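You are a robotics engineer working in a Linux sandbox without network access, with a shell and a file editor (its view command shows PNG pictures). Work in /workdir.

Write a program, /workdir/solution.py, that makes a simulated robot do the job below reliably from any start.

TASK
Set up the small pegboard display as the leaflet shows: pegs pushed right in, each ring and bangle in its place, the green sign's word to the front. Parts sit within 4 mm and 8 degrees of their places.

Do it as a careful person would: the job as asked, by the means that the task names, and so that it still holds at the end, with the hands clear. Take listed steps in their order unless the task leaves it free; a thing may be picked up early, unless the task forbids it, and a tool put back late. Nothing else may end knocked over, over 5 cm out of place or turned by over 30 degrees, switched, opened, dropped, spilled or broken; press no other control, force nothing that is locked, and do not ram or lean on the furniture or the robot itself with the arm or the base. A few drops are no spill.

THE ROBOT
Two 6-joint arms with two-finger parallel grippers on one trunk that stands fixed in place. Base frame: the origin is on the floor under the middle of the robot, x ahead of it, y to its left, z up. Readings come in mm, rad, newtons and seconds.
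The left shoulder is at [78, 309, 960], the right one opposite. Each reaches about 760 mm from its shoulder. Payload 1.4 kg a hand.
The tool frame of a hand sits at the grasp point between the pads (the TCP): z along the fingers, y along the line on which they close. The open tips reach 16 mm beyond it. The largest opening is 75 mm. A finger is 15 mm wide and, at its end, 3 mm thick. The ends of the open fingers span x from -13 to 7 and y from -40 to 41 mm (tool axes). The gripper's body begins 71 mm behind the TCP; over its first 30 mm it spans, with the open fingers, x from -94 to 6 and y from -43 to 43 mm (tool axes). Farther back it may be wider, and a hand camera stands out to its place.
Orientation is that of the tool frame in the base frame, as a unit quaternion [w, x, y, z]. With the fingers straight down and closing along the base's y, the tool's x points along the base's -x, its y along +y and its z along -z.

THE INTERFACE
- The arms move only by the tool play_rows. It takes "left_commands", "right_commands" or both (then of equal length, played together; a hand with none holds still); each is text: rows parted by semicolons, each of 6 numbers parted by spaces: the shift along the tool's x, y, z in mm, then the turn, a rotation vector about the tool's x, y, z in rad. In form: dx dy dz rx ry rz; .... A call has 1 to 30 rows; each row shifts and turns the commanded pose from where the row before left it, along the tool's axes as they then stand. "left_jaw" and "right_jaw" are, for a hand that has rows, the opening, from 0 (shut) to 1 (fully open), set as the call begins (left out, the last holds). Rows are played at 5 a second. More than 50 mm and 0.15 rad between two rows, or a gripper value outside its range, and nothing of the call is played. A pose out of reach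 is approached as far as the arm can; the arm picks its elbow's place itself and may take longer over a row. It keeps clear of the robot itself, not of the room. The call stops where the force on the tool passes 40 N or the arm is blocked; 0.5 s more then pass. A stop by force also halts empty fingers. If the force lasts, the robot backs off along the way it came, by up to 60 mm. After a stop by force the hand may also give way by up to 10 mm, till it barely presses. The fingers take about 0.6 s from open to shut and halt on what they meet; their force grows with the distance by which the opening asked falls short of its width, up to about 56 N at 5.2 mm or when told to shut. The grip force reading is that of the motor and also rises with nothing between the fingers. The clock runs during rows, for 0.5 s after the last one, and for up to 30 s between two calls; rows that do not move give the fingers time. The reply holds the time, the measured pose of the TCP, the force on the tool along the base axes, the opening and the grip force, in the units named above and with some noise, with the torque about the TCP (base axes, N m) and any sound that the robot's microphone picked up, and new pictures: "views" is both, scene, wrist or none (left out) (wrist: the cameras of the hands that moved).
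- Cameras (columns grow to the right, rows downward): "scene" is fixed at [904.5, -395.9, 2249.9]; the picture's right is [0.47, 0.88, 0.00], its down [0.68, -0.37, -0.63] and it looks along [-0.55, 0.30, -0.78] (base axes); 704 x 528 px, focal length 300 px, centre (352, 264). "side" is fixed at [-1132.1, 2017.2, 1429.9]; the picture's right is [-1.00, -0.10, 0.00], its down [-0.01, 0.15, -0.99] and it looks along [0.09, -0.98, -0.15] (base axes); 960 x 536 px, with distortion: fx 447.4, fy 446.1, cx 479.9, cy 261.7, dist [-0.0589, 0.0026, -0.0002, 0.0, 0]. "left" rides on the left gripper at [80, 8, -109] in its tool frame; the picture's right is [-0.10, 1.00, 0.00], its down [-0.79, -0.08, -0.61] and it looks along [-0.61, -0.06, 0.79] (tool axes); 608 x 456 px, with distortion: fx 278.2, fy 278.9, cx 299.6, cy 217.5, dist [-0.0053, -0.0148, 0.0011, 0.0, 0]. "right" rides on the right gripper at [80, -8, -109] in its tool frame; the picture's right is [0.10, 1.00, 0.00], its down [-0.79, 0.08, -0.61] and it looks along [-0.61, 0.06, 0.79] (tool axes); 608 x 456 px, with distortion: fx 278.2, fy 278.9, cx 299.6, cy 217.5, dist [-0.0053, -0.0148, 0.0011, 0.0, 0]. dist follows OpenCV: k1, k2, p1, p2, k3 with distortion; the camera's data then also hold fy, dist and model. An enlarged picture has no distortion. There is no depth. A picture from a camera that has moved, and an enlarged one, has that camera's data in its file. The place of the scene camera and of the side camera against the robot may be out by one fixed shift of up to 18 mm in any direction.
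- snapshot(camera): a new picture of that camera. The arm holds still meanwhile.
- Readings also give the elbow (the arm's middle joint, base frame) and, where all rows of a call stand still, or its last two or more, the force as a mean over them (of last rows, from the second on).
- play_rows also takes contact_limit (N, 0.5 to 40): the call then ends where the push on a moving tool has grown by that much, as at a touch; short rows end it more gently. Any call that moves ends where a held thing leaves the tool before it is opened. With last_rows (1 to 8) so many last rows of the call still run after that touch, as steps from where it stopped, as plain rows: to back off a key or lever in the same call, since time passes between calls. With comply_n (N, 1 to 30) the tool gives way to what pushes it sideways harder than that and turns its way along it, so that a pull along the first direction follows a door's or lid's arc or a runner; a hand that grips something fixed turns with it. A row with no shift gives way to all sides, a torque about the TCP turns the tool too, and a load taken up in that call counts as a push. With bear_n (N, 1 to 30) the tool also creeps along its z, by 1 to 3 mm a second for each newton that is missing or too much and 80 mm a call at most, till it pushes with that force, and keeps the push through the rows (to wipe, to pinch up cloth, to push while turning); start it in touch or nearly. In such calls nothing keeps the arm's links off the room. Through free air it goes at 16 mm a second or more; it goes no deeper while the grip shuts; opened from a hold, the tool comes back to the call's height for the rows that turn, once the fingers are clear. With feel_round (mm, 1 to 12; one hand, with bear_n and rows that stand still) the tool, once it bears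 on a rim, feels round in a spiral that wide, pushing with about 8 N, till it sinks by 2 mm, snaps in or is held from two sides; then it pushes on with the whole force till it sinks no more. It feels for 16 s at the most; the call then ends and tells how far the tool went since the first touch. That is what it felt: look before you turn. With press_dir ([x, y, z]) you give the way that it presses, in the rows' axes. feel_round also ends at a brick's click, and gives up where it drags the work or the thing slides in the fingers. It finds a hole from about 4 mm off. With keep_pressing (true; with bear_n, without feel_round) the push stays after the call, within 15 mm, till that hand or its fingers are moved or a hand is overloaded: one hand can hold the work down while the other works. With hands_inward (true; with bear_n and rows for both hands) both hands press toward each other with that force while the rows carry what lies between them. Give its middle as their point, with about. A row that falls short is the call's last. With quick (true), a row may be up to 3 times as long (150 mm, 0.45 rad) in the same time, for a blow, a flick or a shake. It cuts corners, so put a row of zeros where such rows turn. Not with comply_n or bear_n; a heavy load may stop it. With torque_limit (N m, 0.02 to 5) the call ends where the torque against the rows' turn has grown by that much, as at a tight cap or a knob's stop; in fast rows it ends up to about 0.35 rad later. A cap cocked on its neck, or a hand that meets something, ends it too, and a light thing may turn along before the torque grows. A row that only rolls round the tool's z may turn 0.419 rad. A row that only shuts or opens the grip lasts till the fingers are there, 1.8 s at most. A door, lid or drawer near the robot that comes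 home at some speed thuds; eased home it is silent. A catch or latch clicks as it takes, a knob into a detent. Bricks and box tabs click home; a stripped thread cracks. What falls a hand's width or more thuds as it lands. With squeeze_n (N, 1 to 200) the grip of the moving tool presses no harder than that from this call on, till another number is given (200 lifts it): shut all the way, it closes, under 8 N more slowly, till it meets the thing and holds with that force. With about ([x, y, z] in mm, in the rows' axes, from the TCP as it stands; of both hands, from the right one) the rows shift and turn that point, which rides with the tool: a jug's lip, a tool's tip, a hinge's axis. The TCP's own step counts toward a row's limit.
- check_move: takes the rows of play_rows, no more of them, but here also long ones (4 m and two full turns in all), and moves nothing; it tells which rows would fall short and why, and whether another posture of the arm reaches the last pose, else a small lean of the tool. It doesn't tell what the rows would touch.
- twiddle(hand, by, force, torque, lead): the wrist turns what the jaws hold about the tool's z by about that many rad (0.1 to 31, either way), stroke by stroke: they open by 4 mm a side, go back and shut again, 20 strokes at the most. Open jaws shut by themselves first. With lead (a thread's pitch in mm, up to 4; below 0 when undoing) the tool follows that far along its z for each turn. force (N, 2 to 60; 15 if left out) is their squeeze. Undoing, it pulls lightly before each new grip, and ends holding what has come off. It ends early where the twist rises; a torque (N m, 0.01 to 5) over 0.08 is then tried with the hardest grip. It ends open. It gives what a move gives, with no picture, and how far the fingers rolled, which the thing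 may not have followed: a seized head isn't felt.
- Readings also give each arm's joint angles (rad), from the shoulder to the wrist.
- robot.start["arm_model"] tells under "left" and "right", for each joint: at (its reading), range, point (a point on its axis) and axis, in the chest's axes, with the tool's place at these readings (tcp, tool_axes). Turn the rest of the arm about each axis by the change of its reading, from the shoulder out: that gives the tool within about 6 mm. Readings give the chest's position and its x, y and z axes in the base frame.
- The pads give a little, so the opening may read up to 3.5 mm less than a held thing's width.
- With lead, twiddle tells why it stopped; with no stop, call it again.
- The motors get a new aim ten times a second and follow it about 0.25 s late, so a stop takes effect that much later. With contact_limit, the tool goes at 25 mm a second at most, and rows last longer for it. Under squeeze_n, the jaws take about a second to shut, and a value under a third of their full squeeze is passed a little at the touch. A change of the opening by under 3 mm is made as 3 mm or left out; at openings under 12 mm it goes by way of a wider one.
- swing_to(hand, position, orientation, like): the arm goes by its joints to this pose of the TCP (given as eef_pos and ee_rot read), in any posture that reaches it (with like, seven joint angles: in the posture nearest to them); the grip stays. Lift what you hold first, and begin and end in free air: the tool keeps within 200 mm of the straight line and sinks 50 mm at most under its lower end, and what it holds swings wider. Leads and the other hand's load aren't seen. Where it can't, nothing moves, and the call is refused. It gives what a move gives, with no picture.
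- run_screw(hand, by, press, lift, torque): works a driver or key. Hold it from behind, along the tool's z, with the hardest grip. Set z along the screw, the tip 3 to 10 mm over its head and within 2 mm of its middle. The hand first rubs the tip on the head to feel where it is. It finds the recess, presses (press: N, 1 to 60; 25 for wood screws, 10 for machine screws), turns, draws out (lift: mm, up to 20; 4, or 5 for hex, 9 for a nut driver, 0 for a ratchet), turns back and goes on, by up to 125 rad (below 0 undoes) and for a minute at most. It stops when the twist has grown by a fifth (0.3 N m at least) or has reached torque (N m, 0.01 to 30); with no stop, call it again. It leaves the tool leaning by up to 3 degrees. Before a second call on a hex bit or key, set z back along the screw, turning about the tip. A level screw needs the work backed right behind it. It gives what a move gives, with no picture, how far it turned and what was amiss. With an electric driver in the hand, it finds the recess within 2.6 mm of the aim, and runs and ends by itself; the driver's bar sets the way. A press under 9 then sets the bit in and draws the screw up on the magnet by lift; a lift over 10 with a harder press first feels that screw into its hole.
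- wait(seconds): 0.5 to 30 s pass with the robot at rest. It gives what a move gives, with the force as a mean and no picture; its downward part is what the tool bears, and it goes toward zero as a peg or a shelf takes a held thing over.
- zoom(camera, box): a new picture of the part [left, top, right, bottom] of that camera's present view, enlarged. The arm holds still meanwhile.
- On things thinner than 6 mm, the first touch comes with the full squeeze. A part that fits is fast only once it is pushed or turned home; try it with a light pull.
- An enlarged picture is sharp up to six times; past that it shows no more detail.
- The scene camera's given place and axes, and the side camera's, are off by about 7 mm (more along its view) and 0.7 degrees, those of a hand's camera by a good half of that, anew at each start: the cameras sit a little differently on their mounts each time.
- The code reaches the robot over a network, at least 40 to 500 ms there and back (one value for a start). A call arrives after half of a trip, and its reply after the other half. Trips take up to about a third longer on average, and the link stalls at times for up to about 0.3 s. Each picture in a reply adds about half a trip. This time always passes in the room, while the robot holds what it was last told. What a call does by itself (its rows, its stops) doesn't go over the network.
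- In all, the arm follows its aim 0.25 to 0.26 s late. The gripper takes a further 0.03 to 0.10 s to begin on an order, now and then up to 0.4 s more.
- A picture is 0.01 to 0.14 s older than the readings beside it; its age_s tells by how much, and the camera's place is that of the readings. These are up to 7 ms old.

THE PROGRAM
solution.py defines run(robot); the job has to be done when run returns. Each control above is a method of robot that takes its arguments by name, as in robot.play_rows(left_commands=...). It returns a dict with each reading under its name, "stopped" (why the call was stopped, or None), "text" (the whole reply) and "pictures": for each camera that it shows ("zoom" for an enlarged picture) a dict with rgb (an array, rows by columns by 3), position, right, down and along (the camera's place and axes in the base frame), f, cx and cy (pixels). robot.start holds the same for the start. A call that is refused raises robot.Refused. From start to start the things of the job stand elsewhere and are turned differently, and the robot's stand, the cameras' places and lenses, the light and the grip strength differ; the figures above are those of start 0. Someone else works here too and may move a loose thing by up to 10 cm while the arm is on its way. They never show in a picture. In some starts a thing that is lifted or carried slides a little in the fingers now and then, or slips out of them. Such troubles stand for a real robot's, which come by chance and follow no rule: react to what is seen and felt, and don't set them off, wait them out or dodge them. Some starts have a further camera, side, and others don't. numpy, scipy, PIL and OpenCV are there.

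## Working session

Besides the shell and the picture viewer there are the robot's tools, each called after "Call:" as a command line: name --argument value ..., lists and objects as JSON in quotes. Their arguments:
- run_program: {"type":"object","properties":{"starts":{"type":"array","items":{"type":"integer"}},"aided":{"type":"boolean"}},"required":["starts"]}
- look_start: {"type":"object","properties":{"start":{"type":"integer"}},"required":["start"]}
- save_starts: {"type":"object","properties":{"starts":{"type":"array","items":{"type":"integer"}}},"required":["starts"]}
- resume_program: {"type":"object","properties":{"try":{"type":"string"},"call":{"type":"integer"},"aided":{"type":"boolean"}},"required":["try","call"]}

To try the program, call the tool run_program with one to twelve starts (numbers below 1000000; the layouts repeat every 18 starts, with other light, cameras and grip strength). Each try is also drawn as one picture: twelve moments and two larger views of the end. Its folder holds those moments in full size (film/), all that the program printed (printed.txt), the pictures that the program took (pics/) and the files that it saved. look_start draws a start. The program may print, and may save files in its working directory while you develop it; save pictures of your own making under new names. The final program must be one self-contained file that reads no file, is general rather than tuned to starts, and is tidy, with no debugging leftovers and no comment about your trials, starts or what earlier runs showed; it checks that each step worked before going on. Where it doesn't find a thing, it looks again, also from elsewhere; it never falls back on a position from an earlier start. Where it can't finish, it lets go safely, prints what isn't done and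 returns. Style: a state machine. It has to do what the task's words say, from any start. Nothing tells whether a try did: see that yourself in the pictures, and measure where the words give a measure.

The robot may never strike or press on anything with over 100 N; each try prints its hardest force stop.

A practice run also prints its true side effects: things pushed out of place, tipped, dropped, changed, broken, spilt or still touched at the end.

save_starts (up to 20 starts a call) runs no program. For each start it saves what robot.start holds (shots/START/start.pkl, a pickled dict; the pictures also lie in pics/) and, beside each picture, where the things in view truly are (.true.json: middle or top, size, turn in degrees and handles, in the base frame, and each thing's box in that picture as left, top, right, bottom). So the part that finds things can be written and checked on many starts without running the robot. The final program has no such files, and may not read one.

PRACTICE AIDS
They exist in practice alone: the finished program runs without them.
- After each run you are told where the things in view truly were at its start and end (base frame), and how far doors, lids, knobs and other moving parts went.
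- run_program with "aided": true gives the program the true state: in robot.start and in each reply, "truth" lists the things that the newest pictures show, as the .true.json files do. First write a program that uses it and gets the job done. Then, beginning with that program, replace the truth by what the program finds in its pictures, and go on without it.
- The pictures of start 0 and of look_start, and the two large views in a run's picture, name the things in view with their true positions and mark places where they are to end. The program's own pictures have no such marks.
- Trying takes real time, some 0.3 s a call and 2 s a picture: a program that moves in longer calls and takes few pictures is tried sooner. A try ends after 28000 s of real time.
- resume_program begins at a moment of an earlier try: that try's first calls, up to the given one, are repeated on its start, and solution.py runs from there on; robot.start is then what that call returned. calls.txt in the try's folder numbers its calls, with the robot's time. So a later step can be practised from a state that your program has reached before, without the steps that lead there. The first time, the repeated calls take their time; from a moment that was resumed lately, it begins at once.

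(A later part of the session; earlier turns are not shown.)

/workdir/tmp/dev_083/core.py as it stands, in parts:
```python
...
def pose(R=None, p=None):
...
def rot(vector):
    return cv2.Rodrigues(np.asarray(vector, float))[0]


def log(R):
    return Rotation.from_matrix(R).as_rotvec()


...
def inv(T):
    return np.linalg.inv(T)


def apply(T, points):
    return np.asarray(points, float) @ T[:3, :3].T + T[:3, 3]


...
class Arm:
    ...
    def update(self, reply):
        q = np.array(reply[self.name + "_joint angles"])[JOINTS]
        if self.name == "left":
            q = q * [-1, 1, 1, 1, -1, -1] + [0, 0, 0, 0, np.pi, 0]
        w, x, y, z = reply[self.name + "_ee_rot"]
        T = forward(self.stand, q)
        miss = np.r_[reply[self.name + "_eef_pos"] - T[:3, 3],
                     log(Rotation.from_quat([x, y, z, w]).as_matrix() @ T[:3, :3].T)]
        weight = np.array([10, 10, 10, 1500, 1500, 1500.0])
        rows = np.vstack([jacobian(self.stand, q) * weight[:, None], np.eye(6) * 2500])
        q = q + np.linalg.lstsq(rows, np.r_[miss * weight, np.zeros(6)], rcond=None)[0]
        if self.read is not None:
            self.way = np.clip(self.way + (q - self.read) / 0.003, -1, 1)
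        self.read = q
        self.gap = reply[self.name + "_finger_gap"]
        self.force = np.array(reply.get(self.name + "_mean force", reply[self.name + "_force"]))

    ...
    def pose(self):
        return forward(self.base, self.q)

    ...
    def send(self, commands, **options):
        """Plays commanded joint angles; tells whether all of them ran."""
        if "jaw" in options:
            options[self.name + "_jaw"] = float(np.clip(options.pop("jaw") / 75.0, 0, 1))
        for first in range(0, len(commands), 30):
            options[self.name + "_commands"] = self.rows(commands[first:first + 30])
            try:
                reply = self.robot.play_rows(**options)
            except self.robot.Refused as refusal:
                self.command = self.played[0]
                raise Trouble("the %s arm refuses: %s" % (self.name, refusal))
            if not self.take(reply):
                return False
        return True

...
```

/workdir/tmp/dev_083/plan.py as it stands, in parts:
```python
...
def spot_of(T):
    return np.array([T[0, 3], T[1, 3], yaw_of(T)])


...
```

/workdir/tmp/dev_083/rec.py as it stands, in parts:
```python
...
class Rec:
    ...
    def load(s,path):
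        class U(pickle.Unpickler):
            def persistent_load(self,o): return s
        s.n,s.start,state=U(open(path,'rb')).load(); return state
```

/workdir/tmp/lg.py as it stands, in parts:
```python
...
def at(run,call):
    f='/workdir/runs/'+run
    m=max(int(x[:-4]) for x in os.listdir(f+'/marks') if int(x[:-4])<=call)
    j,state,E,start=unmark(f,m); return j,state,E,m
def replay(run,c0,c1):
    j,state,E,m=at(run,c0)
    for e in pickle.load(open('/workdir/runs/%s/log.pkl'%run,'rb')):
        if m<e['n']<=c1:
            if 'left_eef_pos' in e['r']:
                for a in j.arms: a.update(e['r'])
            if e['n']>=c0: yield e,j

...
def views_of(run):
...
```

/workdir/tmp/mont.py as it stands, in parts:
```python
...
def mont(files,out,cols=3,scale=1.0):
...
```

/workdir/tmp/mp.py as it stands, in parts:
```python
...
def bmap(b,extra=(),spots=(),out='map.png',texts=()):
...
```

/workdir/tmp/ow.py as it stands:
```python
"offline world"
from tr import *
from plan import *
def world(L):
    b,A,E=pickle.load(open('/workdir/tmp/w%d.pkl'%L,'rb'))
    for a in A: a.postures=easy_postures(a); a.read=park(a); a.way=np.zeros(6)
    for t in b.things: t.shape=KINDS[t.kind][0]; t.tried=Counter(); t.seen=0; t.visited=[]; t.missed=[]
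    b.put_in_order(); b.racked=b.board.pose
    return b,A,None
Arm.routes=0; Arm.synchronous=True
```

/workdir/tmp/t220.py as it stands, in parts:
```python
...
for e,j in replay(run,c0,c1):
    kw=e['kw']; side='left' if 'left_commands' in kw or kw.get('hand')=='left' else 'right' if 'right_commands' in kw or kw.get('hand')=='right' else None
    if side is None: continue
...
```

```bash
cd /workdir/tmp && export OMP_NUM_THREADS=1 OPENBLAS_NUM_THREADS=1 && cat mont.py | head -20; cat mp.py | head -30; cat > t303.py <<'EOF'
from lg import *
np.set_printoptions(precision=1,suppress=True,linewidth=220)
run=sys.argv[1]; c0,c1=int(sys.argv[2]),int(sys.argv[3])
for e,j in replay(run,c0,c1):
    kw=e['kw']; r=e['r']
    side='left' if 'left_commands' in kw or kw.get('hand')=='left' else 'right' if 'right_commands' in kw or kw.get('hand')=='right' else None
    if side is None: print(e['n'],e['name']); continue
    a=next(x for x in j.arms if x.name==side)
    P_=j.step.place if len(sys.argv)>4 else np.eye(4)
    x=[l for l in r['text'].split('\n') if 'heard' in l or 'stopped' in l]
    print(e['n'],side[0],kw.get(side+'_commands','').count(';')+1,'jaw',kw.get(side+'_jaw'),'tcp',apply(inv(P_),a.pose[:3,3]),'z',(inv(P_)@a.pose)[:3,2].round(2),'gap',r[side+'_finger_gap'],'F',np.array(r[side+'_force']),'t',r['clock'],x)
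EOF
python t303.py 083_start256 583 603 p; python t303.py 083_start228 790 800
```

```text
import sys,cv2,numpy as np
def mont(files,out,cols=3,scale=1.0):
    ims=[cv2.imread(f) for f in files]
    h=max(i.shape[0] for i in ims); w=max(i.shape[1] for i in ims)
    rows=(len(ims)+cols-1)//cols
    M=np.zeros((rows*h,cols*w,3),np.uint8)
    for k,i in enumerate(ims):
        i=i.copy()
        cv2.putText(i,files[k][-28:],(4,14),0,0.45,(0,255,255),1)
        M[k//cols*h:k//cols*h+i.shape[0],k%cols*w:k%cols*w+i.shape[1]]=i
    if scale!=1: M=cv2.resize(M,None,fx=scale,fy=scale,interpolation=cv2.INTER_AREA if scale<1 else cv2.INTER_CUBIC)
    cv2.imwrite(out,M)
if __name__=='__main__':
    mont(sys.argv[4:],sys.argv[1],int(sys.argv[2]),float(sys.argv[3]))
"map of a bench"
from ow import *
def bmap(b,extra=(),spots=(),out='map.png',texts=()):
    G=ground(100,900,-620,620,1.5,TABLE+6); im=np.full(G.shape[:2]+(3,),255,np.uint8)
    for s in b.clutter[:1]: im[s.distance(G)<0]=(200,200,200)
    for s in extra: im[s.distance(G)<0]=(200,230,255)
    for s in b.solids(clutter=False): im[s.distance(G)<0]=(90,90,90)
    im=np.ascontiguousarray(im[::-1,::-1])
    px=lambda p:(int(im.shape[1]-1-(p[1]+620)/1.5),int(im.shape[0]-1-(p[0]-100)/1.5))
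    for t in b.things: cv2.putText(im,t.kind[:4],px(t.pose[:3,3]),0,.4,(0,0,200),1)
    for T,c in spots: cv2.circle(im,px(T[:3,3]),4,(0,160,0) if np.isfinite(c) else (0,0,255),-1)
    for x in range(200,900,100): cv2.putText(im,str(x),px((x,615)),0,.35,(0,0,0),1)
    for y in range(-600,601,100): cv2.putText(im,str(y),px((105,y)),0,.35,(0,0,0),1)
    cv2.imwrite(out,im)
583 l 2 jaw None tcp [  0.1   4.  -62.2] z [ 0.  -0.4  0.9] gap 16.3 F [-2.1  2.2  2.3] t 1008.8 []
584 l 28 jaw None tcp [ -0.4   4.6 -55. ] z [ 0.  -0.4  0.9] gap 16.3 F [-2.   1.3  1.2] t 1015.0 []
585 l 3 jaw None tcp [ -0.5   4.6 -55.1] z [ 0.  -0.4  0.9] gap 16.3 F [-0.9 -0.3  0.5] t 1016.2 []
586 zoom
587 l 28 jaw None tcp [ -0.9   3.9 -46.3] z [ 0.  -0.4  0.9] gap 16.3 F [-0.2 -0.1 -0.1] t 1022.8 []
588 l 3 jaw None tcp [ -0.8   4.1 -46.1] z [ 0.  -0.4  0.9] gap 16.3 F [ 0.  -0.2 -0.1] t 1024.0 []
589 zoom
590 l 1 jaw None tcp [ -0.6   3.8 -46.4] z [ 0.  -0.4  0.9] gap 16.3 F [-0.7  1.4 -0.3] t 1025.1 []
591 l 6 jaw 0.4 tcp [ -2.3   3.6 -46.7] z [ 0.  -0.4  0.9] gap 30.4 F [-0.2  0.3  1.3] t 1026.9 []
592 l 3 jaw None tcp [ -3.3   0.3 -69.3] z [ 0.  -0.4  0.9] gap 30.4 F [ 1.8 -2.6 -1.3] t 1028.2 []
593 l 5 jaw 0.0 tcp [ -2.    0.7 -69.3] z [ 0.  -0.4  0.9] gap 0.0 F [-1.1  1.4  0.4] t 1029.8 []
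594 l 2 jaw None tcp [  0.3   1.2 -65.1] z [ 0.  -0.4  0.9] gap 0.0 F [-1.7  0.8  1.8] t 1030.8 []
595 l 2 jaw None tcp [  0.8   2.3 -62.9] z [ 0.  -0.4  0.9] gap 0.0 F [-1.7  0.2 -0.6] t 1031.9 []
596 l 21 jaw None tcp [  4.5   1.7 -49.6] z [ 0.  -0.4  0.9] gap 0.0 F [-2.5  4.7  2.1] t 1036.9 []
597 l 3 jaw None tcp [ -0.1  13.8 -74.7] z [ 0.  -0.4  0.9] gap 0.0 F [ 4.1 -3.9 -5. ] t 1038.2 []
598 l 7 jaw None tcp [-23.2  20.8 -90.4] z [ 0.  -0.4  0.9] gap 0.0 F [ 1.6 -2.6 -2.1] t 1040.2 []
599 l 3 jaw None tcp [-22.9  20.5 -90.3] z [ 0.  -0.4  0.9] gap 0.0 F [ 0.5 -0.5 -0.4] t 1041.4 []
600 zoom
601 l 19 jaw None tcp [ -60.2   -1.6 -105. ] z [ 0.6 -0.1  0.8] gap 0.0 F [-0.6  1.8 -1.3] t 1047.2 []
602 l 3 jaw None tcp [ -60.5   -1.8 -104.9] z [ 0.6 -0.1  0.8] gap 0.0 F [ 2.3 -3.7  0.3] t 1048.4 []
603 zoom
790 r 2 jaw None tcp [311.1 162.3 759. ] z [-0.   0.6 -0.8] gap 64.4 F [-3.4 -3.6  1.4] t 1472.5 []
791 r 6 jaw 0.0 tcp [311.2 162.7 759.5] z [-0.   0.6 -0.8] gap 49.6 F [1.1 2.2 0.2] t 1474.4 []
792 r 3 jaw None tcp [309.6 161.2 771.6] z [-0.   0.6 -0.8] gap 49.6 F [-0.4  1.  -4. ] t 1475.7 []
793 r 8 jaw None tcp [310.1 162.  816.2] z [-0.1  0.6 -0.8] gap 49.6 F [ 0.7  1.3 -2.7] t 1478.0 []
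794 r 3 jaw None tcp [309.2 162.3 815.6] z [-0.1  0.6 -0.8] gap 49.6 F [ 1.7  2.7 -1.5] t 1479.3 []
795 zoom
796 r 15 jaw None tcp [364.7  36.6 891.9] z [ 0.   0.7 -0.7] gap 0.0 F [-0.5  0.8  0.1] t 1482.6 ['heard: thud', 'stopped in row 8 (right hand): the held thing left the tool; the commanded pose is now the measured one']
797 r 3 jaw None tcp [365.8  38.5 894.2] z [ 0.   0.7 -0.7] gap 0.0 F [-3.  -1.8  0. ] t 1483.9 []
798 r 6 jaw 0.8533333333333334 tcp [366.9  39.7 896.8] z [ 0.   0.7 -0.7] gap 64.0 F [-1.9 -1.9 -0.1] t 1485.8 []
799 r 24 jaw None tcp [ 222.8 -412.3 1085.3] z [ 0.5 -0.3 -0.8] gap 64.0 F [ 0.7 -0.9  2.7] t 1492.2 []
800 r 1 jaw None tcp [ 223.1 -412.5 1084.9] z [ 0.5 -0.3 -0.8] gap 64.0 F [-0.6  0.8 -1.8] t 1493.1 []
```

```bash
cd /workdir/tmp && export OMP_NUM_THREADS=1 OPENBLAS_NUM_THREADS=1 && R=../runs/083_start256; python mont.py m.png 2 0.9 $R/s0527.jpg $R/s0540.jpg $R/s0589.jpg $R/s0600.jpg; python t303.py 083_start256 526 539 p; ls $R/film; cat $R/calls.txt | sed -n 588,600p | cut -c1-200
```

```text
526 l 3 jaw None tcp [ -0.8   4.2 -46.5] z [ 0.1 -0.3  0.9] gap 16.3 F [-2.8  1.2  2.1] t 917.3 []
527 zoom
528 l 1 jaw None tcp [ -0.8   3.6 -47.2] z [ 0.1 -0.3  0.9] gap 16.3 F [0.5 0.3 1.1] t 918.6 []
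529 l 6 jaw 0.4 tcp [ -0.    3.5 -47.4] z [ 0.1 -0.3  0.9] gap 30.4 F [-1.   0.5 -0.7] t 920.4 []
530 l 3 jaw None tcp [  0.9   1.8 -69.1] z [ 0.1 -0.3  0.9] gap 30.4 F [ 2.7 -3.  -3.7] t 921.6 []
531 l 5 jaw 0.0 tcp [  0.9   2.3 -69.1] z [ 0.1 -0.3  0.9] gap 0.0 F [-0.4  0.2 -1. ] t 923.3 []
532 l 2 jaw None tcp [  1.4   3.2 -64.5] z [ 0.1 -0.3  0.9] gap 0.0 F [-3.3  1.4  2.7] t 924.3 []
533 l 2 jaw None tcp [ -1.5   0.5 -63.7] z [ 0.1 -0.3  0.9] gap 0.0 F [-2.3  0.8  1.2] t 925.3 []
534 l 2 jaw None tcp [  2.    2.9 -62.4] z [ 0.1 -0.3  0.9] gap 0.0 F [-1.6  0.7  3. ] t 926.4 []
535 l 2 jaw None tcp [  1.6   1.8 -62.7] z [ 0.1 -0.3  0.9] gap 0.0 F [ 1.2 -2.4 -3.4] t 927.4 []
536 l 21 jaw None tcp [ -0.6   0.7 -49.5] z [ 0.1 -0.3  0.9] gap 0.0 F [-2.6  0.6  0.1] t 932.2 []
537 l 3 jaw None tcp [ -5.   15.4 -75.2] z [ 0.1 -0.3  0.9] gap 0.0 F [ 3.5 -2.7 -4.5] t 933.6 []
538 l 3 jaw None tcp [-29.3  18.9 -91.9] z [ 0.1 -0.3  0.9] gap 0.0 F [ 3.3 -2.9 -4.6] t 934.9 []
539 l 3 jaw None tcp [-29.1  18.6 -91.8] z [ 0.1 -0.3  0.9] gap 0.0 F [ 1.  -0.6 -0.8] t 936.1 []
00_0s.png
01_49s.png
02_92s.png
03_184s.png
04_258s.png
05_396s.png
06_552s.png
07_802s.png
08_939s.png
09_1175s.png
10_1378s.png
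11_1661s.png
588 1024.0 s play_rows
589 1024.1 s zoom
590 1025.1 s play_rows
591 1026.9 s play_rows
592 1028.2 s play_rows
593 1029.8 s play_rows
594 1030.8 s play_rows
595 1031.9 s play_rows
596 1036.9 s play_rows
597 1038.2 s play_rows
598 1040.2 s play_rows
599 1041.4 s play_rows
600 1041.5 s zoom
```

View /workdir/tmp/m.png

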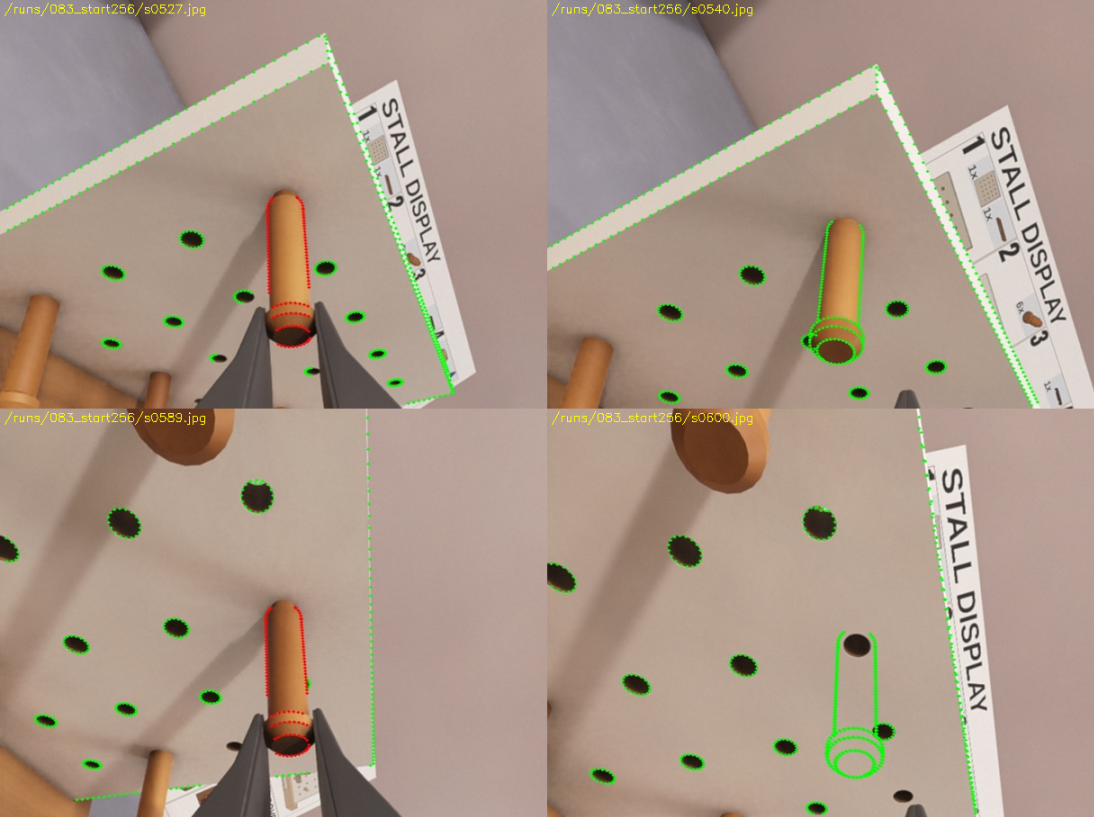

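```bash
cd /workdir/tmp && export OMP_NUM_THREADS=1 OPENBLAS_NUM_THREADS=1 && cat > t304.py <<'EOF'
from lg import *
np.set_printoptions(precision=2,suppress=True,linewidth=220)
for run,c in (('083_start228',795),('083_start228',812),('083_start228',853),('083_start256',658),('083_start256',696),('083_start256',769)):
    j,state,E,m=at(run,c); th=j.step.thing
    print(run,m,state,th.kind,th.pose[:3,3],'z',th.pose[:3,2],'x',th.pose[:3,0],'foot',spot_of(j.bench.foot.pose), 'in foot',apply(inv(j.bench.foot.pose),th.pose[:3,3]))
EOF
python t304.py; ls ../runs/083_start228/film; ls ../runs/083_start228/pics | awk -F_ '{print $1}' | sort -n | uniq | tail -130 | tr '\n' ' '
```

```text
083_start228 795 State.HAND_OVER shelf [305.63 214.21 803.57] z [0.01 0.01 1.  ] x [-1.   -0.05  0.01] foot [518.55  87.02  32.37] in foot [-111.73  221.41   46.57]
083_start228 812 State.CHOOSE shelf [241.15 -44.08 747.81] z [ 0. -0.  1.] x [ 1.    0.05 -0.  ] foot [518.55  87.02  32.37] in foot [-304.48   37.79   -9.19]
083_start228 853 State.CHOOSE shelf [ 585.05 -407.37  748.22] z [-0.01 -0.    1.  ] x [ 0.02 -1.   -0.  ] foot [518.55  87.02  32.37] in foot [-208.52 -453.17   -8.78]
083_start256 658 State.CHOOSE peg [ 410.83 -428.11  756.23] z [ 1.   -0.04  0.  ] x [ 0.  0. -1.] foot [519.14  47.06  22.44] in foot [-281.48 -397.86   -0.77]
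083_start256 696 State.CHOOSE peg [465.1  280.59 759.64] z [ 0.99 -0.14  0.  ] x [ 0. -0. -1.] foot [519.14  47.06  22.44] in foot [ 39.19 236.48   2.64]
083_start256 769 State.CHOOSE peg [468.28 -33.63 758.6 ] z [-0.25  0.97  0.  ] x [-0.  0. -1.] foot [519.14  47.06  22.44] in foot [-77.81 -55.17   1.6 ]
00_0s.png
01_46s.png
02_96s.png
03_190s.png
04_322s.png
05_499s.png
06_810s.png
07_1007s.png
08_1243s.png
09_1536s.png
10_1897s.png
11_2304s.png
570 573 581 585 594 597 608 614 619 622 630 633 637 653 656 659 662 670 673 685 690 695 698 705 708 712 726 729 732 735 745 748 751 763 768 773 776 787 790 794 809 812 815 818 824 827 839 845 848 855 863 868 872 877 880 884 888 892 895 898 902 907 911 915 919 922 925 928 931 934 938 942 946 949 953 957 960 963 966 970 973 976 980 984 988 992 996 999 1002 1006 1009 1012 1015 1019 1023 1027 1031 1035 1038 1042 1045 1048 1051 1054 1058 1062 1066 1069 1073 1076 1080 1083 1086 1089 1092 1096 1100 1104 1107 1111 1114 1117 1121 1125 1128 1131 1135 1139 1143 1147 
```

View /workdir/runs/083_start228/film.png

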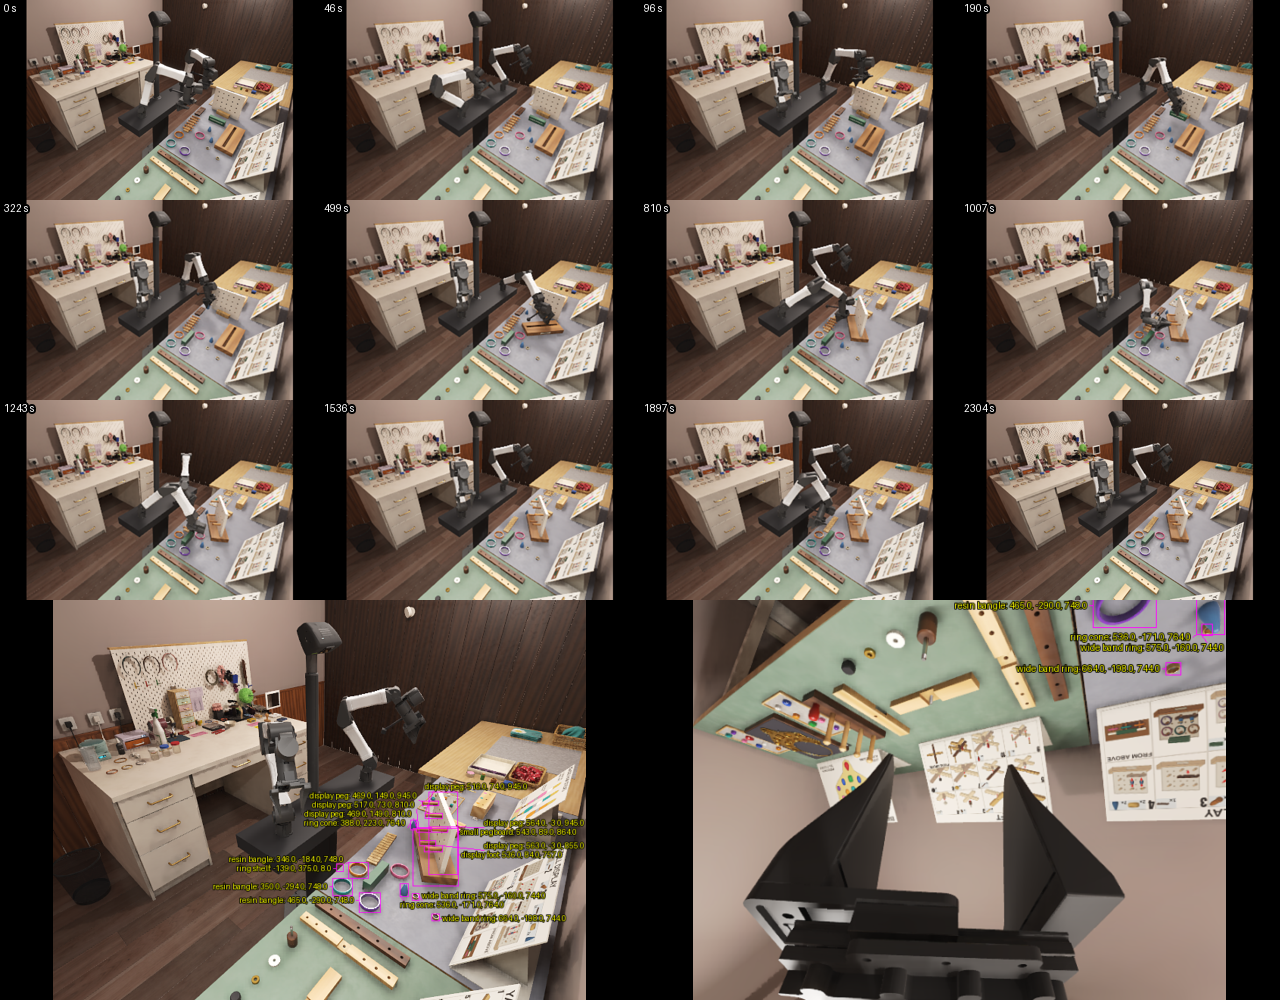

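```bash
cd /workdir/tmp && export OMP_NUM_THREADS=1 OPENBLAS_NUM_THREADS=1 && sed -n 388,470p ../dev/core.py; grep -n "PLATFORM =\|TRUNK =" -A3 ../dev/core.py; cat > t305.py <<'EOF'
from lg import *
np.set_printoptions(precision=1,suppress=True,linewidth=220)
run=sys.argv[1]; c=int(sys.argv[2])
for e,j in replay(run,c-1,c-1): pass
th=j.step.thing; a=th.holder
e=next(x for x in pickle.load(open('/workdir/runs/%s/log.pkl'%run,'rb')) if x['n']==c)
T=a.command.copy()
for row in e['kw'][a.name+'_commands'].split(';'):
    v=np.array(row.split(),float); T=T@pose(rot(v[3:]),v[:3]); q=a.read if 0 else None
    S=a.base@inv(a.stand)@T@th.local
    print(T[:3,3],'thing',S[:3,3],'up',S[:3,2].round(2),'long',S[:3,1].round(2),'step',np.linalg.norm(v[:3]).round(1),np.linalg.norm(v[3:]).round(2))
print(j.bench.foot.pose[:3,3], a.base[:3,3],a.stand[:3,3])
EOF
python t305.py 083_start228 796; cat > t306.py <<'EOF'
from lg import *
from mp import bmap
j,state,E,m=at(sys.argv[1],int(sys.argv[2])); bmap(j.bench)
EOF
python t306.py 083_start228 795
```

```text
    def route(self, goal, solids, margin=18.0, upright=None):
        """A free way through joint space to the goal, as a list of corners."""
        start = self.q

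        def free(q):
            return np.c_[self.clearances(q, solids), self.apart(q) - 15]

        ends = np.array([start, goal])
        near = free(ends) - 2

        def tipped(q):
            """Whether an axis of the tool that is to stay upright leans much, and more than at the ends."""
            if upright is None:
                return np.zeros(len(q), bool)
            rises = forward(self.base, np.vstack([ends, q]))[:, 2, :3] @ upright
            return rises[2:] < min(0.9, rises[:2].min() - 0.05)

        def advance(a, b):
            """The farthest free point on the straight way from a to b."""
            line = np.linspace(a, b, int(np.abs(b - a).max() / 0.025) + 2)
            for first in range(1, len(line), 24):
                q = line[first:first + 24]
                need = np.minimum(margin, (near + 60 * np.abs(q[:, None] - ends).max(-1, keepdims=True)).min(1))
                barred = np.any(free(q) < need, 1) | tipped(q)
                if barred.any():
                    return line[max(first + barred.argmax() - 3, 0)]
            return b

        def grow(tree, aim):
            way = min(tree, key=lambda w: np.linalg.norm((w[-1] - aim) * SWEEP))
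            tree.append(way + [advance(way[-1], aim)])
            return tree[-1]

        def shortened(way):
            """Leaves out the corners that are not needed."""
            if len(way) < 3:
                return way
            k = next(k for k in range(len(way) - 1, 0, -1) if k == 1 or advance(way[0], way[k]) is way[k])
            return way[:1] + shortened(way[k:])

        if advance(start, goal) is goal:
            return [goal]
        random = np.random.default_rng(self.routes)
        trees, self.routes = [[[start]], [[goal]]], self.routes + 1
        for spread in np.minimum(np.geomspace(0.15, 7.0, 48), 1):
            vias = start + (goal - start) * random.uniform(0, 1, (60, 1)) + random.normal(0, spread, (60, 6))
            shifted = np.tile(forward(self.base, ends), (30, 1, 1))
            shifted[:, :3, 3] += random.normal((-50, 0, 120), 150, (60, 3)) * (spread + 0.15)
            if upright is not None:
                turns = Rotation.from_rotvec(random.normal(0, 0.5 + spread, (60, 1)) * UP)
                shifted[:, :3, :3] = turns.as_matrix() @ shifted[:, :3, :3]
            vias = random.permutation(np.vstack([vias, self.solve(shifted)]))
            vias = vias[(self.room(vias) > 0.05) & (free(vias).min(1) > margin + 2) & ~tipped(vias)]
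            for k, via in enumerate(vias[:30]):
                out = grow(trees[k % 2], via)
                back = grow(trees[1 - k % 2], out[-1])
                if back[-1] is out[-1]:
                    way = (out + back[-2::-1])[::1 - 2 * (k % 2)]
                    halves = [q for a, b in zip(way, way[1:]) for q in (a, (a + b) / 2)]
                    return shortened(halves + [goal])[1:]
            margin = max(margin - 0.5, 10.0)
        raise Trouble("no free way for the %s arm" % self.name)

    def rows(self, commands):
        """Text rows that take the commanded pose through the given commanded joint angles."""
        text, self.played = [], [self.command]
        for T in forward(self.stand, np.clip(commands, LOW + 0.004, HIGH - 0.004)):
            step = inv(self.command) @ T
            row = np.r_[step[:3, 3].round(3), log(step[:3, :3]).round(6)]
            self.command = self.command @ pose(rot(row[3:]), row[:3])
            self.played.append(self.command)
            text.append(" ".join("%.6f" % v for v in row))
        return "; ".join(text)

    def spaced(self, commands, step, start=None):
        """Commanded joint angles, evenly spaced so that no row is longer than the step."""
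        path = [inverse(self.stand, self.command) if start is None else start]
        for q in commands:
            path += list(np.linspace(path[-1], q, int(np.abs(q - path[-1]).max() / 0.01) + 2)[1:])
        path = np.array(path)
        T = forward(self.stand, path)
        travel = np.linalg.norm(np.diff(T[:, :3, 3], axis=0), axis=1) / step
        swing = np.linalg.norm(np.diff(T[:, :3, :3], axis=0), axis=(1, 2)) / np.sqrt(2) / 0.12
271:TRUNK = [Box(shift(0, 0, 830), (162, 520, 28)), Box(shift(-60, 0, 1200), (55, 70, 330)),
272-         Box(shift(60, 300, 900), (50, 50, 65)), Box(shift(60, -300, 900), (50, 50, 65))]
273-# What the trunk's platform hides from a camera.
274:PLATFORM = Box(shift(0, 0, 830), (188, 520, 28))
275-
276-
277-# ---------------------------------------------------------------- one armTraceback (most recent call last):
  File "/workdir/tmp/t305.py", line 5, in <module>
    th=j.step.thing; a=th.holder
       ^
NameError: name 'j' is not defined
```

View /workdir/tmp/map.png

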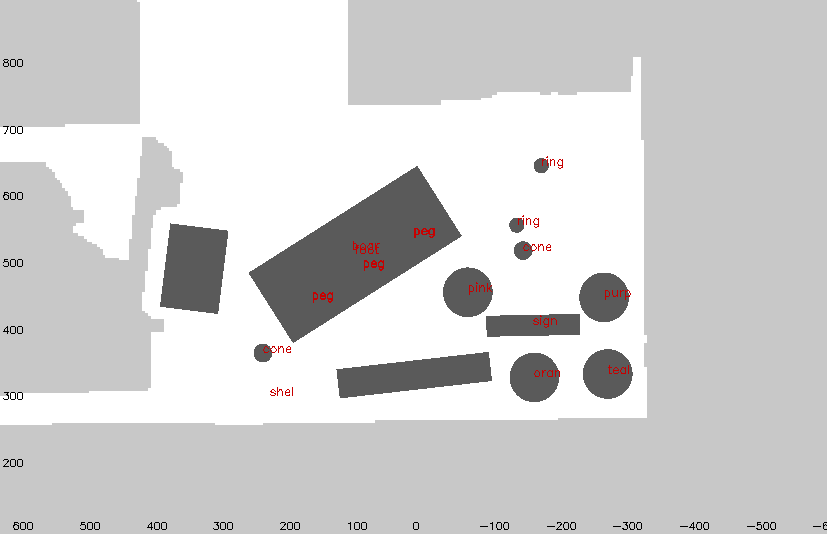

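```bash
cd /workdir/tmp && export OMP_NUM_THREADS=1 OPENBLAS_NUM_THREADS=1 && sed -i 's/^for e,j in replay(run,c-1,c-1): pass/j=at(run,c-1)[0]\nfor e,j in replay(run,c-1,c-1): pass/' t305.py && python t305.py 083_start228 796; sed -n 470,580p ../dev/core.py; grep -h "left the tool" ../runs/0[4-8]*/log.txt | cut -c1-120 | head -30; grep -l "left the tool" ../runs/0[4-8]*/log.txt | tr '\n' ' '
```

```text
[319.6 167.7 836.3] thing [315.7 221.3 826.1] up [-0.  -0.1  1. ] long [ 0.  -1.  -0.1] step 4.1 0.01
[323.4 160.1 846.6] thing [319.8 213.9 837. ] up [-0.  -0.1  1. ] long [ 0.  -1.  -0.1] step 13.4 0.01
[328.7 148.2 862. ] thing [325.5 202.1 853.2] up [ 0.  -0.1  1. ] long [ 0.  -1.  -0.1] step 20.1 0.02
[335.8 127.  886.9] thing [333.4 181.1 879.4] up [ 0.  -0.1  1. ] long [-0.  -1.  -0.1] step 33.5 0.03
[340.6 104.1 910.9] thing [339.  158.3 904.8] up [ 0.  -0.1  1. ] long [-0.  -1.  -0.1] step 33.5 0.03
[354.5  75.7 910.7] thing [354.7 129.8 905.1] up [ 0.  -0.1  1. ] long [-0.1 -1.  -0.1] step 31.6 0.04
[367.9  45.3 906.6] thing [370.2  99.3 901.3] up [ 0.1 -0.1  1. ] long [-0.1 -1.  -0.1] step 33.5 0.05
[378.5  13.8 902.6] thing [383.1  67.6 897.8] up [ 0.1 -0.1  1. ] long [-0.2 -1.  -0.1] step 33.5 0.05
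[386.3 -18.6 898.8] thing [393.3  34.9 894.6] up [ 0.1 -0.2  1. ] long [-0.2 -1.  -0.1] step 33.5 0.06
[390.9 -51.6 895.2] thing [400.5   1.4 891.8] up [ 0.1 -0.2  1. ] long [-0.3 -0.9 -0.1] step 33.5 0.06
[392.3 -84.9 891.9] thing [404.7 -32.6 889.4] up [ 0.1 -0.2  1. ] long [-0.3 -0.9 -0.2] step 33.5 0.07
[ 390.1 -118.1  888.9] thing [405.5 -66.8 887.6] up [ 0.1 -0.3  0.9] long [-0.4 -0.9 -0.2] step 33.5 0.07
[ 387.6 -134.7  887.5] thing [404.7 -83.9 886.8] up [ 0.1 -0.3  0.9] long [-0.4 -0.9 -0.2] step 16.8 0.04
[ 385.3 -146.1  886.6] thing [403.6 -95.9 886.4] up [ 0.1 -0.3  0.9] long [-0.4 -0.9 -0.2] step 11.7 0.03
[ 384.2 -151.   886.3] thing [ 403.  -101.   886.3] up [ 0.1 -0.3  0.9] long [-0.5 -0.9 -0.2] step 5.0 0.01
[518.5  87.  757. ] [  56.6 -298.8  955.4] [  60. -300.  960.]
        swing = np.linalg.norm(np.diff(T[:, :3, :3], axis=0), axis=(1, 2)) / np.sqrt(2) / 0.12
        length = np.r_[0, np.cumsum(np.maximum(np.maximum(travel, swing), np.abs(np.diff(path, axis=0)).max(1) / 0.15))]
        n = max(1, int(np.ceil(length[-1])))
        ticks = np.arange(1, n + 1, dtype=float)
        if n > 2:
            ticks = np.r_[0.4, ticks[:-1], n - 0.5, n - 0.15, n]
        return np.stack([np.interp(ticks * length[-1] / n, length, path[:, j]) for j in range(6)], -1)

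    def primed(self, commands, step):
        """Like spaced, but the first command, which takes up the slack of the joints, gets rows of its own."""
        return np.vstack([self.spaced(commands[:1], 20.0), self.spaced(commands, step, commands[0])])

    def send(self, commands, **options):
        """Plays commanded joint angles; tells whether all of them ran."""
        if "jaw" in options:
            options[self.name + "_jaw"] = float(np.clip(options.pop("jaw") / 75.0, 0, 1))
        for first in range(0, len(commands), 30):
            options[self.name + "_commands"] = self.rows(commands[first:first + 30])
            try:
                reply = self.robot.play_rows(**options)
            except self.robot.Refused as refusal:
                self.command = self.played[0]
                raise Trouble("the %s arm refuses: %s" % (self.name, refusal))
            if not self.take(reply):
                return False
        return True

    def take(self, reply):
        self.update(reply)
        self.other.update(reply)
        self.reply = reply
        self.synchronous &= np.linalg.norm(self.force) < 19
        if reply["stopped"] or "reach" in reply["text"]:
            self.command, self.synchronous = forward(self.stand, self.read), False
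            return False
        return True

    def synchronise(self):
        """After a stop or a hard push the robot's commanded pose is known only roughly; this sets it anew."""
        self.bias = self.free_bias = np.clip(self.bias, -BIAS / 3, BIAS / 3)
        self.command = forward(self.stand, self.aim(self.read))
        x, y, z, w = Rotation.from_matrix(self.command[:3, :3]).as_quat()
        try:
            reply = self.robot.swing_to(hand=self.name, position=self.command[:3, 3].tolist(), orientation=[w, x, y, z],
                                        like=self.reply[self.name + "_joint angles"])
        except self.robot.Refused:
            return
        self.synchronous = self.take(reply)

    def learn(self, change):
        """Corrects the steady offsets of the joints."""
        self.bias = np.clip(self.bias + change, -BIAS, BIAS)
        self.synchronous &= np.abs(self.bias).max() < BIAS

    def lead(self, path):
        """Commands for the start and the end of each step of a path: each joint is led in the way that it goes."""
        way, last, commands = self.way.copy(), self.q, []
        for q in path:
            way = np.clip(way + (q - last) / 0.003, -1, 1)
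            commands += [self.aim(self.to_read(end, way)) + BAND * way for end in (last, q)]
            last = q
        return commands, way

    def follow(self, path, step=35.0, learn=0.5, **options):
        """Moves through true joint angles; tells whether it got to the end without a stop."""
        dense = [self.q]
        for q in path:
            dense += list(np.linspace(dense[-1], q, int(np.abs(q - dense[-1]).max() / 0.03) + 2)[1:])
        commands, way = self.lead(dense[1:])
        before = self.read
        if not self.send(self.primed(commands, step), **options):
            return False
        sure = (np.abs(way) == 1) & (np.abs(self.read - before) > 0.01)
        self.learn(np.where(sure, learn * (self.lag - BAND * way), 0))
        self.way = np.where(sure, way, self.way)
        return True

    def line(self, goal, step=20.0, **options):
        """Moves the tool straight to a pose."""
        path = self.solve(np.array(between(self.pose, goal, 8.0, 0.05)))
        if self.room(path).min() < min(-0.02, self.room(self.q) - 0.02):
            raise Trouble("the %s arm does not reach" % self.name)
        return self.follow(path, step, **options)

    def go(self, goal, solids, step=40.0, **options):
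        """Moves by a free way to a pose or to true joint angles."""
        goal = self.solve(goal) if np.ndim(goal) == 2 else np.asarray(goal, float)
        if self.room(goal) < -0.02:
            raise Trouble("the %s arm does not reach" % self.name)
        self.escape(solids)
        for _ in range(2):
            if not self.follow(self.route(goal, solids, **options), step):
                break
            short = self.short_of(forward(self.base, goal))
            if (short or not self.synchronous) and self.clearance(self.q, solids) > 15:
                self.synchronise()
            if not short:
                self.free_bias = self.bias
                return
        raise Trouble("the %s arm was held up on its way" % self.name)

    def short_of(self, goal):
        return np.linalg.norm(self.pose[:3, 3] - goal[:3, 3]) > 28

    def escape(self, solids):
        """Steps straight away from what the arm is touching or nearly touching."""
        for _ in range(4):
            T = self.pose
            back = -T[:3, 2]
            ways = unit(np.array([UP, back, UP + back, (-1, 0, 0), (-1, 0, 1), (0, 1, 1), (0, -1, 1), (1, 0, 1)]))
            q = self.solve(np.array([[moved(T, d * way) for d in (0, 5, 10, 16)] for way in ways]))
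[204]   ! left stopped in row 9 (left hand): the held thing left the tool; the commanded pose is now the measured one st
[115]   ! left stopped in row 22 (left hand): the held thing left the tool; the commanded pose is now the measured one h
[1218]   ! left stopped in row 7 (left hand): the held thing left the tool; the commanded pose is now the measured one h
[1007]   ! left stopped in row 3 (left hand): the held thing left the tool; the commanded pose is now the measured one s
[137]   ! right stopped in row 9 (right hand): the held thing left the tool; the commanded pose is now the measured one 
[397]   ! right stopped in row 3 (right hand): the held thing left the tool; the commanded pose is now the measured one 
[678]   ! left stopped in row 7 (left hand): the held thing left the tool; the commanded pose is now the measured one st
[1316]   ! left stopped in row 7 (left hand): the held thing left the tool; the commanded pose is now the measured one s
[1271]   ! left stopped in row 6 (left hand): the held thing left the tool; the commanded pose is now the measured one s
[624]   ! right stopped in row 5 (right hand): the held thing left the tool; the commanded pose is now the measured one 
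[109]   ! left stopped in row 12 (left hand): the held thing left the tool; the commanded pose is now the measured one s
[472]   ! right stopped in row 10 (right hand): the held thing left the tool; the commanded pose is now the measured one
[671]   ! left stopped in row 7 (left hand): the held thing left the tool; the commanded pose is now the measured one st
[90]   ! left stopped in row 7 (left hand): the held thing left the tool; the commanded pose is now the measured one sto
[436]   ! right stopped in row 7 (right hand): the held thing left the tool; the commanded pose is now the measured one 
[1183]   ! left stopped in row 1 (left hand): the held thing left the tool; the commanded pose is now the measured one s
[2392]   ! right stopped in row 7 (right hand): the held thing left the tool; the commanded pose is now the measured one
[283]   ! left stopped in row 6 (left hand): the held thing left the tool; the commanded pose is now the measured one st
[796]   ! right stopped in row 8 (right hand): the held thing left the tool; the commanded pose is now the measured one 
[204]   ! left stopped in row 13 (left hand): the held thing left the tool; the commanded pose is now the measured one s
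[186]   ! left stopped in row 13 (left hand): the held thing left the tool; the commanded pose is now the measured one s
../runs/060_start44/log.txt ../runs/060_start49/log.txt ../runs/061_start56/log.txt ../runs/061_start61/log.txt ../runs/068_start118/log.txt ../runs/070_start121/log.txt ../runs/070_start125/log.txt ../runs/070_start127/log.txt ../runs/072_start140/log.txt ../runs/079_start154/log.txt ../runs/080_start170/log.txt ../runs/080_start174/log.txt ../runs/080_start190/log.txt ../runs/081_start210/log.txt ../runs/083_start228/log.txt ../runs/083_start233/log.txt ../runs/083_start234/log.txt 
```

```bash
cd /workdir/tmp && export OMP_NUM_THREADS=1 OPENBLAS_NUM_THREADS=1 && cat ../dev/find.py | sed -n 18,260p; cat > t307.py <<'EOF'
from lg import *
V=views_of('083_start256')
ks=[k for k in V if 620<k<700]; print(ks)
pickle.dump({k:(V[k][0].rgb,) for k in ks},open('v256.pkl','wb'))
for k in ks[:6]: cv2.imwrite('v%d.png'%k,V[k][0].rgb[...,::-1])
from mont import mont
mont(['v%d.png'%k for k in ks[:6]],'m.png',3,0.75)
EOF
python t307.py
```

```text
BENCH = (160, 860, -480, 520)
CELL = 2.0


def votes(picture, grid, views, boxes=(), steep=2):
    """Mean, over the views that see them, of a picture's values at the points of a grid."""
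    total, weights = 0.0, 0.0
    for view in views:
        weight = (view.sample(view.open, grid) > 250) * np.abs(unit(grid - view.eye)[..., 2]) ** steep
        if len(boxes):
            weight[weight > 0] *= ~hidden(view.eye, grid[weight > 0], boxes)
        if weight.any():
            total, weights = total + weight * view.sample(picture(view), grid), weights + weight
    return (total / (weights + 0.012 * len(views)) + 0 * grid[..., 0]).astype(np.float32)


def coloured(colour):
    return lambda view: likeness(tint(view.blurred(0.5)) - view.arm.grey, colour).astype(np.float32)


def holed(view):
    """Dark spots on the board's colour."""
    image = view.blurred(1.0)
    closed = cv2.morphologyEx(image, cv2.MORPH_CLOSE, np.ones((17, 17), np.uint8))
    around = cv2.erode(likeness(tint(closed) - view.arm.grey, "board"), np.ones((9, 9), np.uint8))
    return (np.clip((tint(closed) - tint(image))[..., 0] / 0.3, 0, 1) * around).astype(np.float32)


def stencil(shape, T):
    """Weights that score a shape's outline from above: positive on it, negative round it."""
    n = int((np.linalg.norm(shape.half) + 10) / CELL)
    grid = ground(-n * CELL, n * CELL + 1, -n * CELL, n * CELL + 1, CELL, 0)
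    body = np.any([shape.inside(apply(inv(T), grid + z * UP)) for z in (-0.7 * shape.half.min(), 0, 3)], 0)
    away = cv2.distanceTransform(np.uint8(~body), cv2.DIST_L2, 3) * CELL
    rim = (away > 2.5) & (away < 9)
    return (body / body.sum() - rim / rim.sum()).astype(np.float32)


def peaks(scores, poses, grid, count, half):
    """The best poses by a stack of score maps, one map for each orientation."""
    best, which, found = scores.max(0), scores.argmax(0), []
    for _ in range(count):
        at = np.unravel_index(best.argmax(), best.shape)
        found.append((float(best[at]), moved(poses[which[at]], grid[at] * [1, 1, 0])))
        best[Box(found[-1][1], half).distance(grid + found[-1][1][2, 3] * UP) < 12] = -1
    return found


def guesses(kind, way, views, area, count, boxes=()):
    """Rough poses, with their scores, of things of a kind that lie in one of its ways within an area of the bench."""
    shape, colour, ways = KINDS[kind]
    (tilt, height, period), grid = ways[way], ground(*area, CELL, 0)
    yaws = np.arange(-period / 2, period / 2 + 1e-6, 4)
    poses = [shift(z=TABLE + height) @ turn("z", yaw) @ turn("y", tilt) for yaw in yaws]
    if kind == "board":
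        levels = {TABLE + height + hole[2] for hole in HOLES.values()}
        maps = [votes(holed, grid + level * UP, views, boxes, 0) for level in levels]
        vote = sum(cv2.GaussianBlur(cv2.dilate(m, np.ones((3, 3))), (0, 0), 2) for m in maps) / len(maps)
        steps = [[(T[:3, :3] @ HOLES[0, column])[:2] / CELL for column in range(5)] for T in poses]
        scores = [sum(np.roll(vote, step.round().astype(int), (0, 1)) for step in row) / 5 for row in steps]
    else:
        level = 1.3 * height if way else height + {"foot": 12, "sign": 16, "cone": -18}.get(kind, 1)
        vote = votes(coloured(colour), grid + (TABLE + level) * UP, views, boxes)
        stencils = [stencil(shape, pose(T[:3, :3])) for T in poses]
        scores = [cv2.filter2D(vote, -1, weights, borderType=cv2.BORDER_CONSTANT) for weights in stencils]
    taken = np.any([box.distance(grid + (TABLE + 12) * UP) < 6 + shape.half.min() for box in boxes], 0)
    return peaks(np.array(scores) - taken, poses, grid, count, shape.half)


def resting_play(kind, T, reach, level=True):
    """How freely a thing on the bench may shift and turn in a fit, and the frame for that."""
    lift, lean = (1.0, 0.5) if level else (8.0, 2.0)
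    if kind == "board":
        return [reach, reach, max(lift, 2), lean, 5.0, 5.0], T
    return [reach, reach, lift, lean, lean, 5.0], pose(p=T[:3, 3])


def refine(kind, T, views, boxes=(), reach=6.0, level=True):
    """Fits a thing that lies on the bench, from a rough pose."""
    play, frame = resting_play(kind, T, reach, level)
    return fit(*KINDS[kind][:2], T, views, play, reach, boxes, frame)


def find(kind, views, area=BENCH, count=1, boxes=(), level=True, way=0):
    """Fits of the things of a kind that the views show in an area, the most trustworthy first."""
    shape, fits = KINDS[kind][0], []
    for score, T in guesses(kind, way, views, area, count + 6, boxes):
        if score < 0.2 or len(fits) > count + 1 - sum(f.support > 0.8 for f in fits) // count:
            break
        starts = [T]
        if KINDS[kind][2][way][2] == 360:
            starts.append(moved(turn("z", 180) @ pose(T[:3, :3]), T[:3, 3]))
        if kind in ("sign", "shelf"):
            starts += [S @ shift(y=y) for S in starts for y in (-10, 10)]
        if kind == "board":
            T = T @ shift(x=9 * np.sign(sum(T[:3, 0] @ (T[:3, 3] - v.eye) for v in views)))
            starts = [T @ shift(y=y) @ turn("y", lean) for y in (-45, 0, 45) for lean in (-3, 3)]
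        reach = 6.0 if level else 10.0
        best = max((refine(kind, S, views, boxes, reach, level) for S in starts), key=lambda f: f.support)
        best.score = score
        if not level or abs(best.pose[2, 3] - T[2, 3]) < 6:
            fits.append(best)
    fits.sort(key=lambda f: -f.support - f.score)
    return [f for n, f in enumerate(fits)
            if all(np.linalg.norm(f.pose[:3, 3] - g.pose[:3, 3]) > shape.half.min() + 8 for g in fits[:n])]


def lined_up(fits, views, boxes):
    """The pegs lie side by side in their cradle: the best fit tells where to look for the rest, which count most."""
    row = [refine("peg", f.pose @ shift(y=36.3 * k), views, boxes) for f in fits[:1] for k in range(-5, 6)]
    strays = [f for f in fits if all(np.linalg.norm((f.pose - g.pose)[:3, 3]) > 15 for g in row)]
    return sorted(row + strays, key=lambda f: 0.2 * (f in strays) - f.support)


def reframe(M, views):
    """Moves the whole calibrated frame."""
    for arm in {v.arm for v in views}:
        arm.base = M @ arm.base
    for view in views:
        view.place()


def lettering(T, side, views, boxes):
    """Contrast of the print on one face of the sign; an unseen face gets a value between blank and printed."""
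    y, z = np.meshgrid(np.arange(-58.0, 59), np.arange(-9.0, 13))
    face = apply(T, np.stack([0 * y + side * SIGN.half[0], y, z], -1))
    total, weights = 0.027 * 0.005, 0.005
    for view in views:
        back = view.eye - face.mean((0, 1))
        detail = side * (back @ T[:3, 0]) / (back @ back) * view.f[0]
        seen = (view.sample(view.open, face) > 250) & ~hidden(view.eye, face.reshape(-1, 3), boxes).reshape(y.shape)
        if detail > 0.1 and seen.mean() > 0.6:
            light = tint(view.sample(view.rgb, face))[..., 0]
            marks = cv2.GaussianBlur(light - cv2.blur(light, (15, 1)), (0, 0), 1.3)
            total, weights = total + detail ** 2 * marks[seen].std(), weights + detail ** 2
    return total / weights


def level_by(things):
    """The move of the frame that puts fitted things (kind, pose) at their heights over a level bench."""
    points = np.array([T[:3, 3] for _, T in things])
    middle = points.mean(0)
    rows = np.c_[np.ones(len(points)), points[:, 1] - middle[1], middle[0] - points[:, 0]]
    short = TABLE + np.array([KINDS[kind][2][0][1] for kind, _ in things]) - points[:, 2]
    rise, *tilt = least_squares(lambda x: rows @ x - short, np.zeros(3), loss="cauchy", f_scale=0.7).x
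    return pose(rot(np.r_[tilt, 0]), middle + rise * UP) @ pose(p=-middle)


def inventory(views):
    """Levels the calibrated frame and finds the kit: a list of (kind, pose)."""
    feet = find("foot", views, level=False)
    if not feet:
        return []
    F = feet[0].pose
    reframe(shift(*F[:2, 3], TABLE + 17) @ turn("z", yaw_of(F)) @ inv(F), views)
    things, boxes = [], []
    for kind in KINDS:
        fits = find(kind, views, BENCH, COUNTS.get(kind, 1), boxes)
        for found in (lined_up(fits, views, boxes) if kind == "peg" else fits)[:COUNTS.get(kind, 1)]:
            if found.support > 0.45:
                things.append((kind, found.pose))
                boxes += [Box(found.pose, KINDS[kind][0].half)] * (kind in ("foot", "board"))

    def refined(level):
        return [(kind, refine(kind, T, views, boxes * (kind not in ("foot", "board")), 3.0, level).pose)
                for kind, T in things]

    M = level_by([thing for thing in refined(False) if thing[0] != "board"])
    reframe(M, views)
    things, boxes = [(kind, M @ T) for kind, T in things], [Box(M @ box.pose, box.half) for box in boxes]
    return [(kind, faced(T, views, boxes) if kind == "sign" else T) for kind, T in refined(True)]


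def faced(T, views, boxes):
    """The pose of the sign, turned so that its word is on the front face."""
    return T @ turn("z", 180) if lettering(T, 1, views, boxes) > lettering(T, -1, views, boxes) else T


def matted(view):
    tints = tint(view.blurred(1.0)) - view.arm.grey
    return np.float32((np.hypot(tints[..., 1], tints[..., 2]) < 0.075) & (tints[..., 0] < 0.22))Traceback (most recent call last):
  File "/workdir/tmp/t307.py", line 2, in <module>
    V=views_of('083_start256')
  File "/workdir/tmp/lg.py", line 23, in views_of
    for e2,j in replay(run,e['n']-1,e['n']): pass
                ~~~~~~^^^^^^^^^^^^^^^^^^^^^
  File "/workdir/tmp/lg.py", line 10, in replay
    j,state,E,m=at(run,c0)
                ~~^^^^^^^^
  File "/workdir/tmp/lg.py", line 7, in at
    m=max(int(x[:-4]) for x in os.listdir(f+'/marks') if int(x[:-4])<=call)
ValueError: max() iterable argument is empty
```

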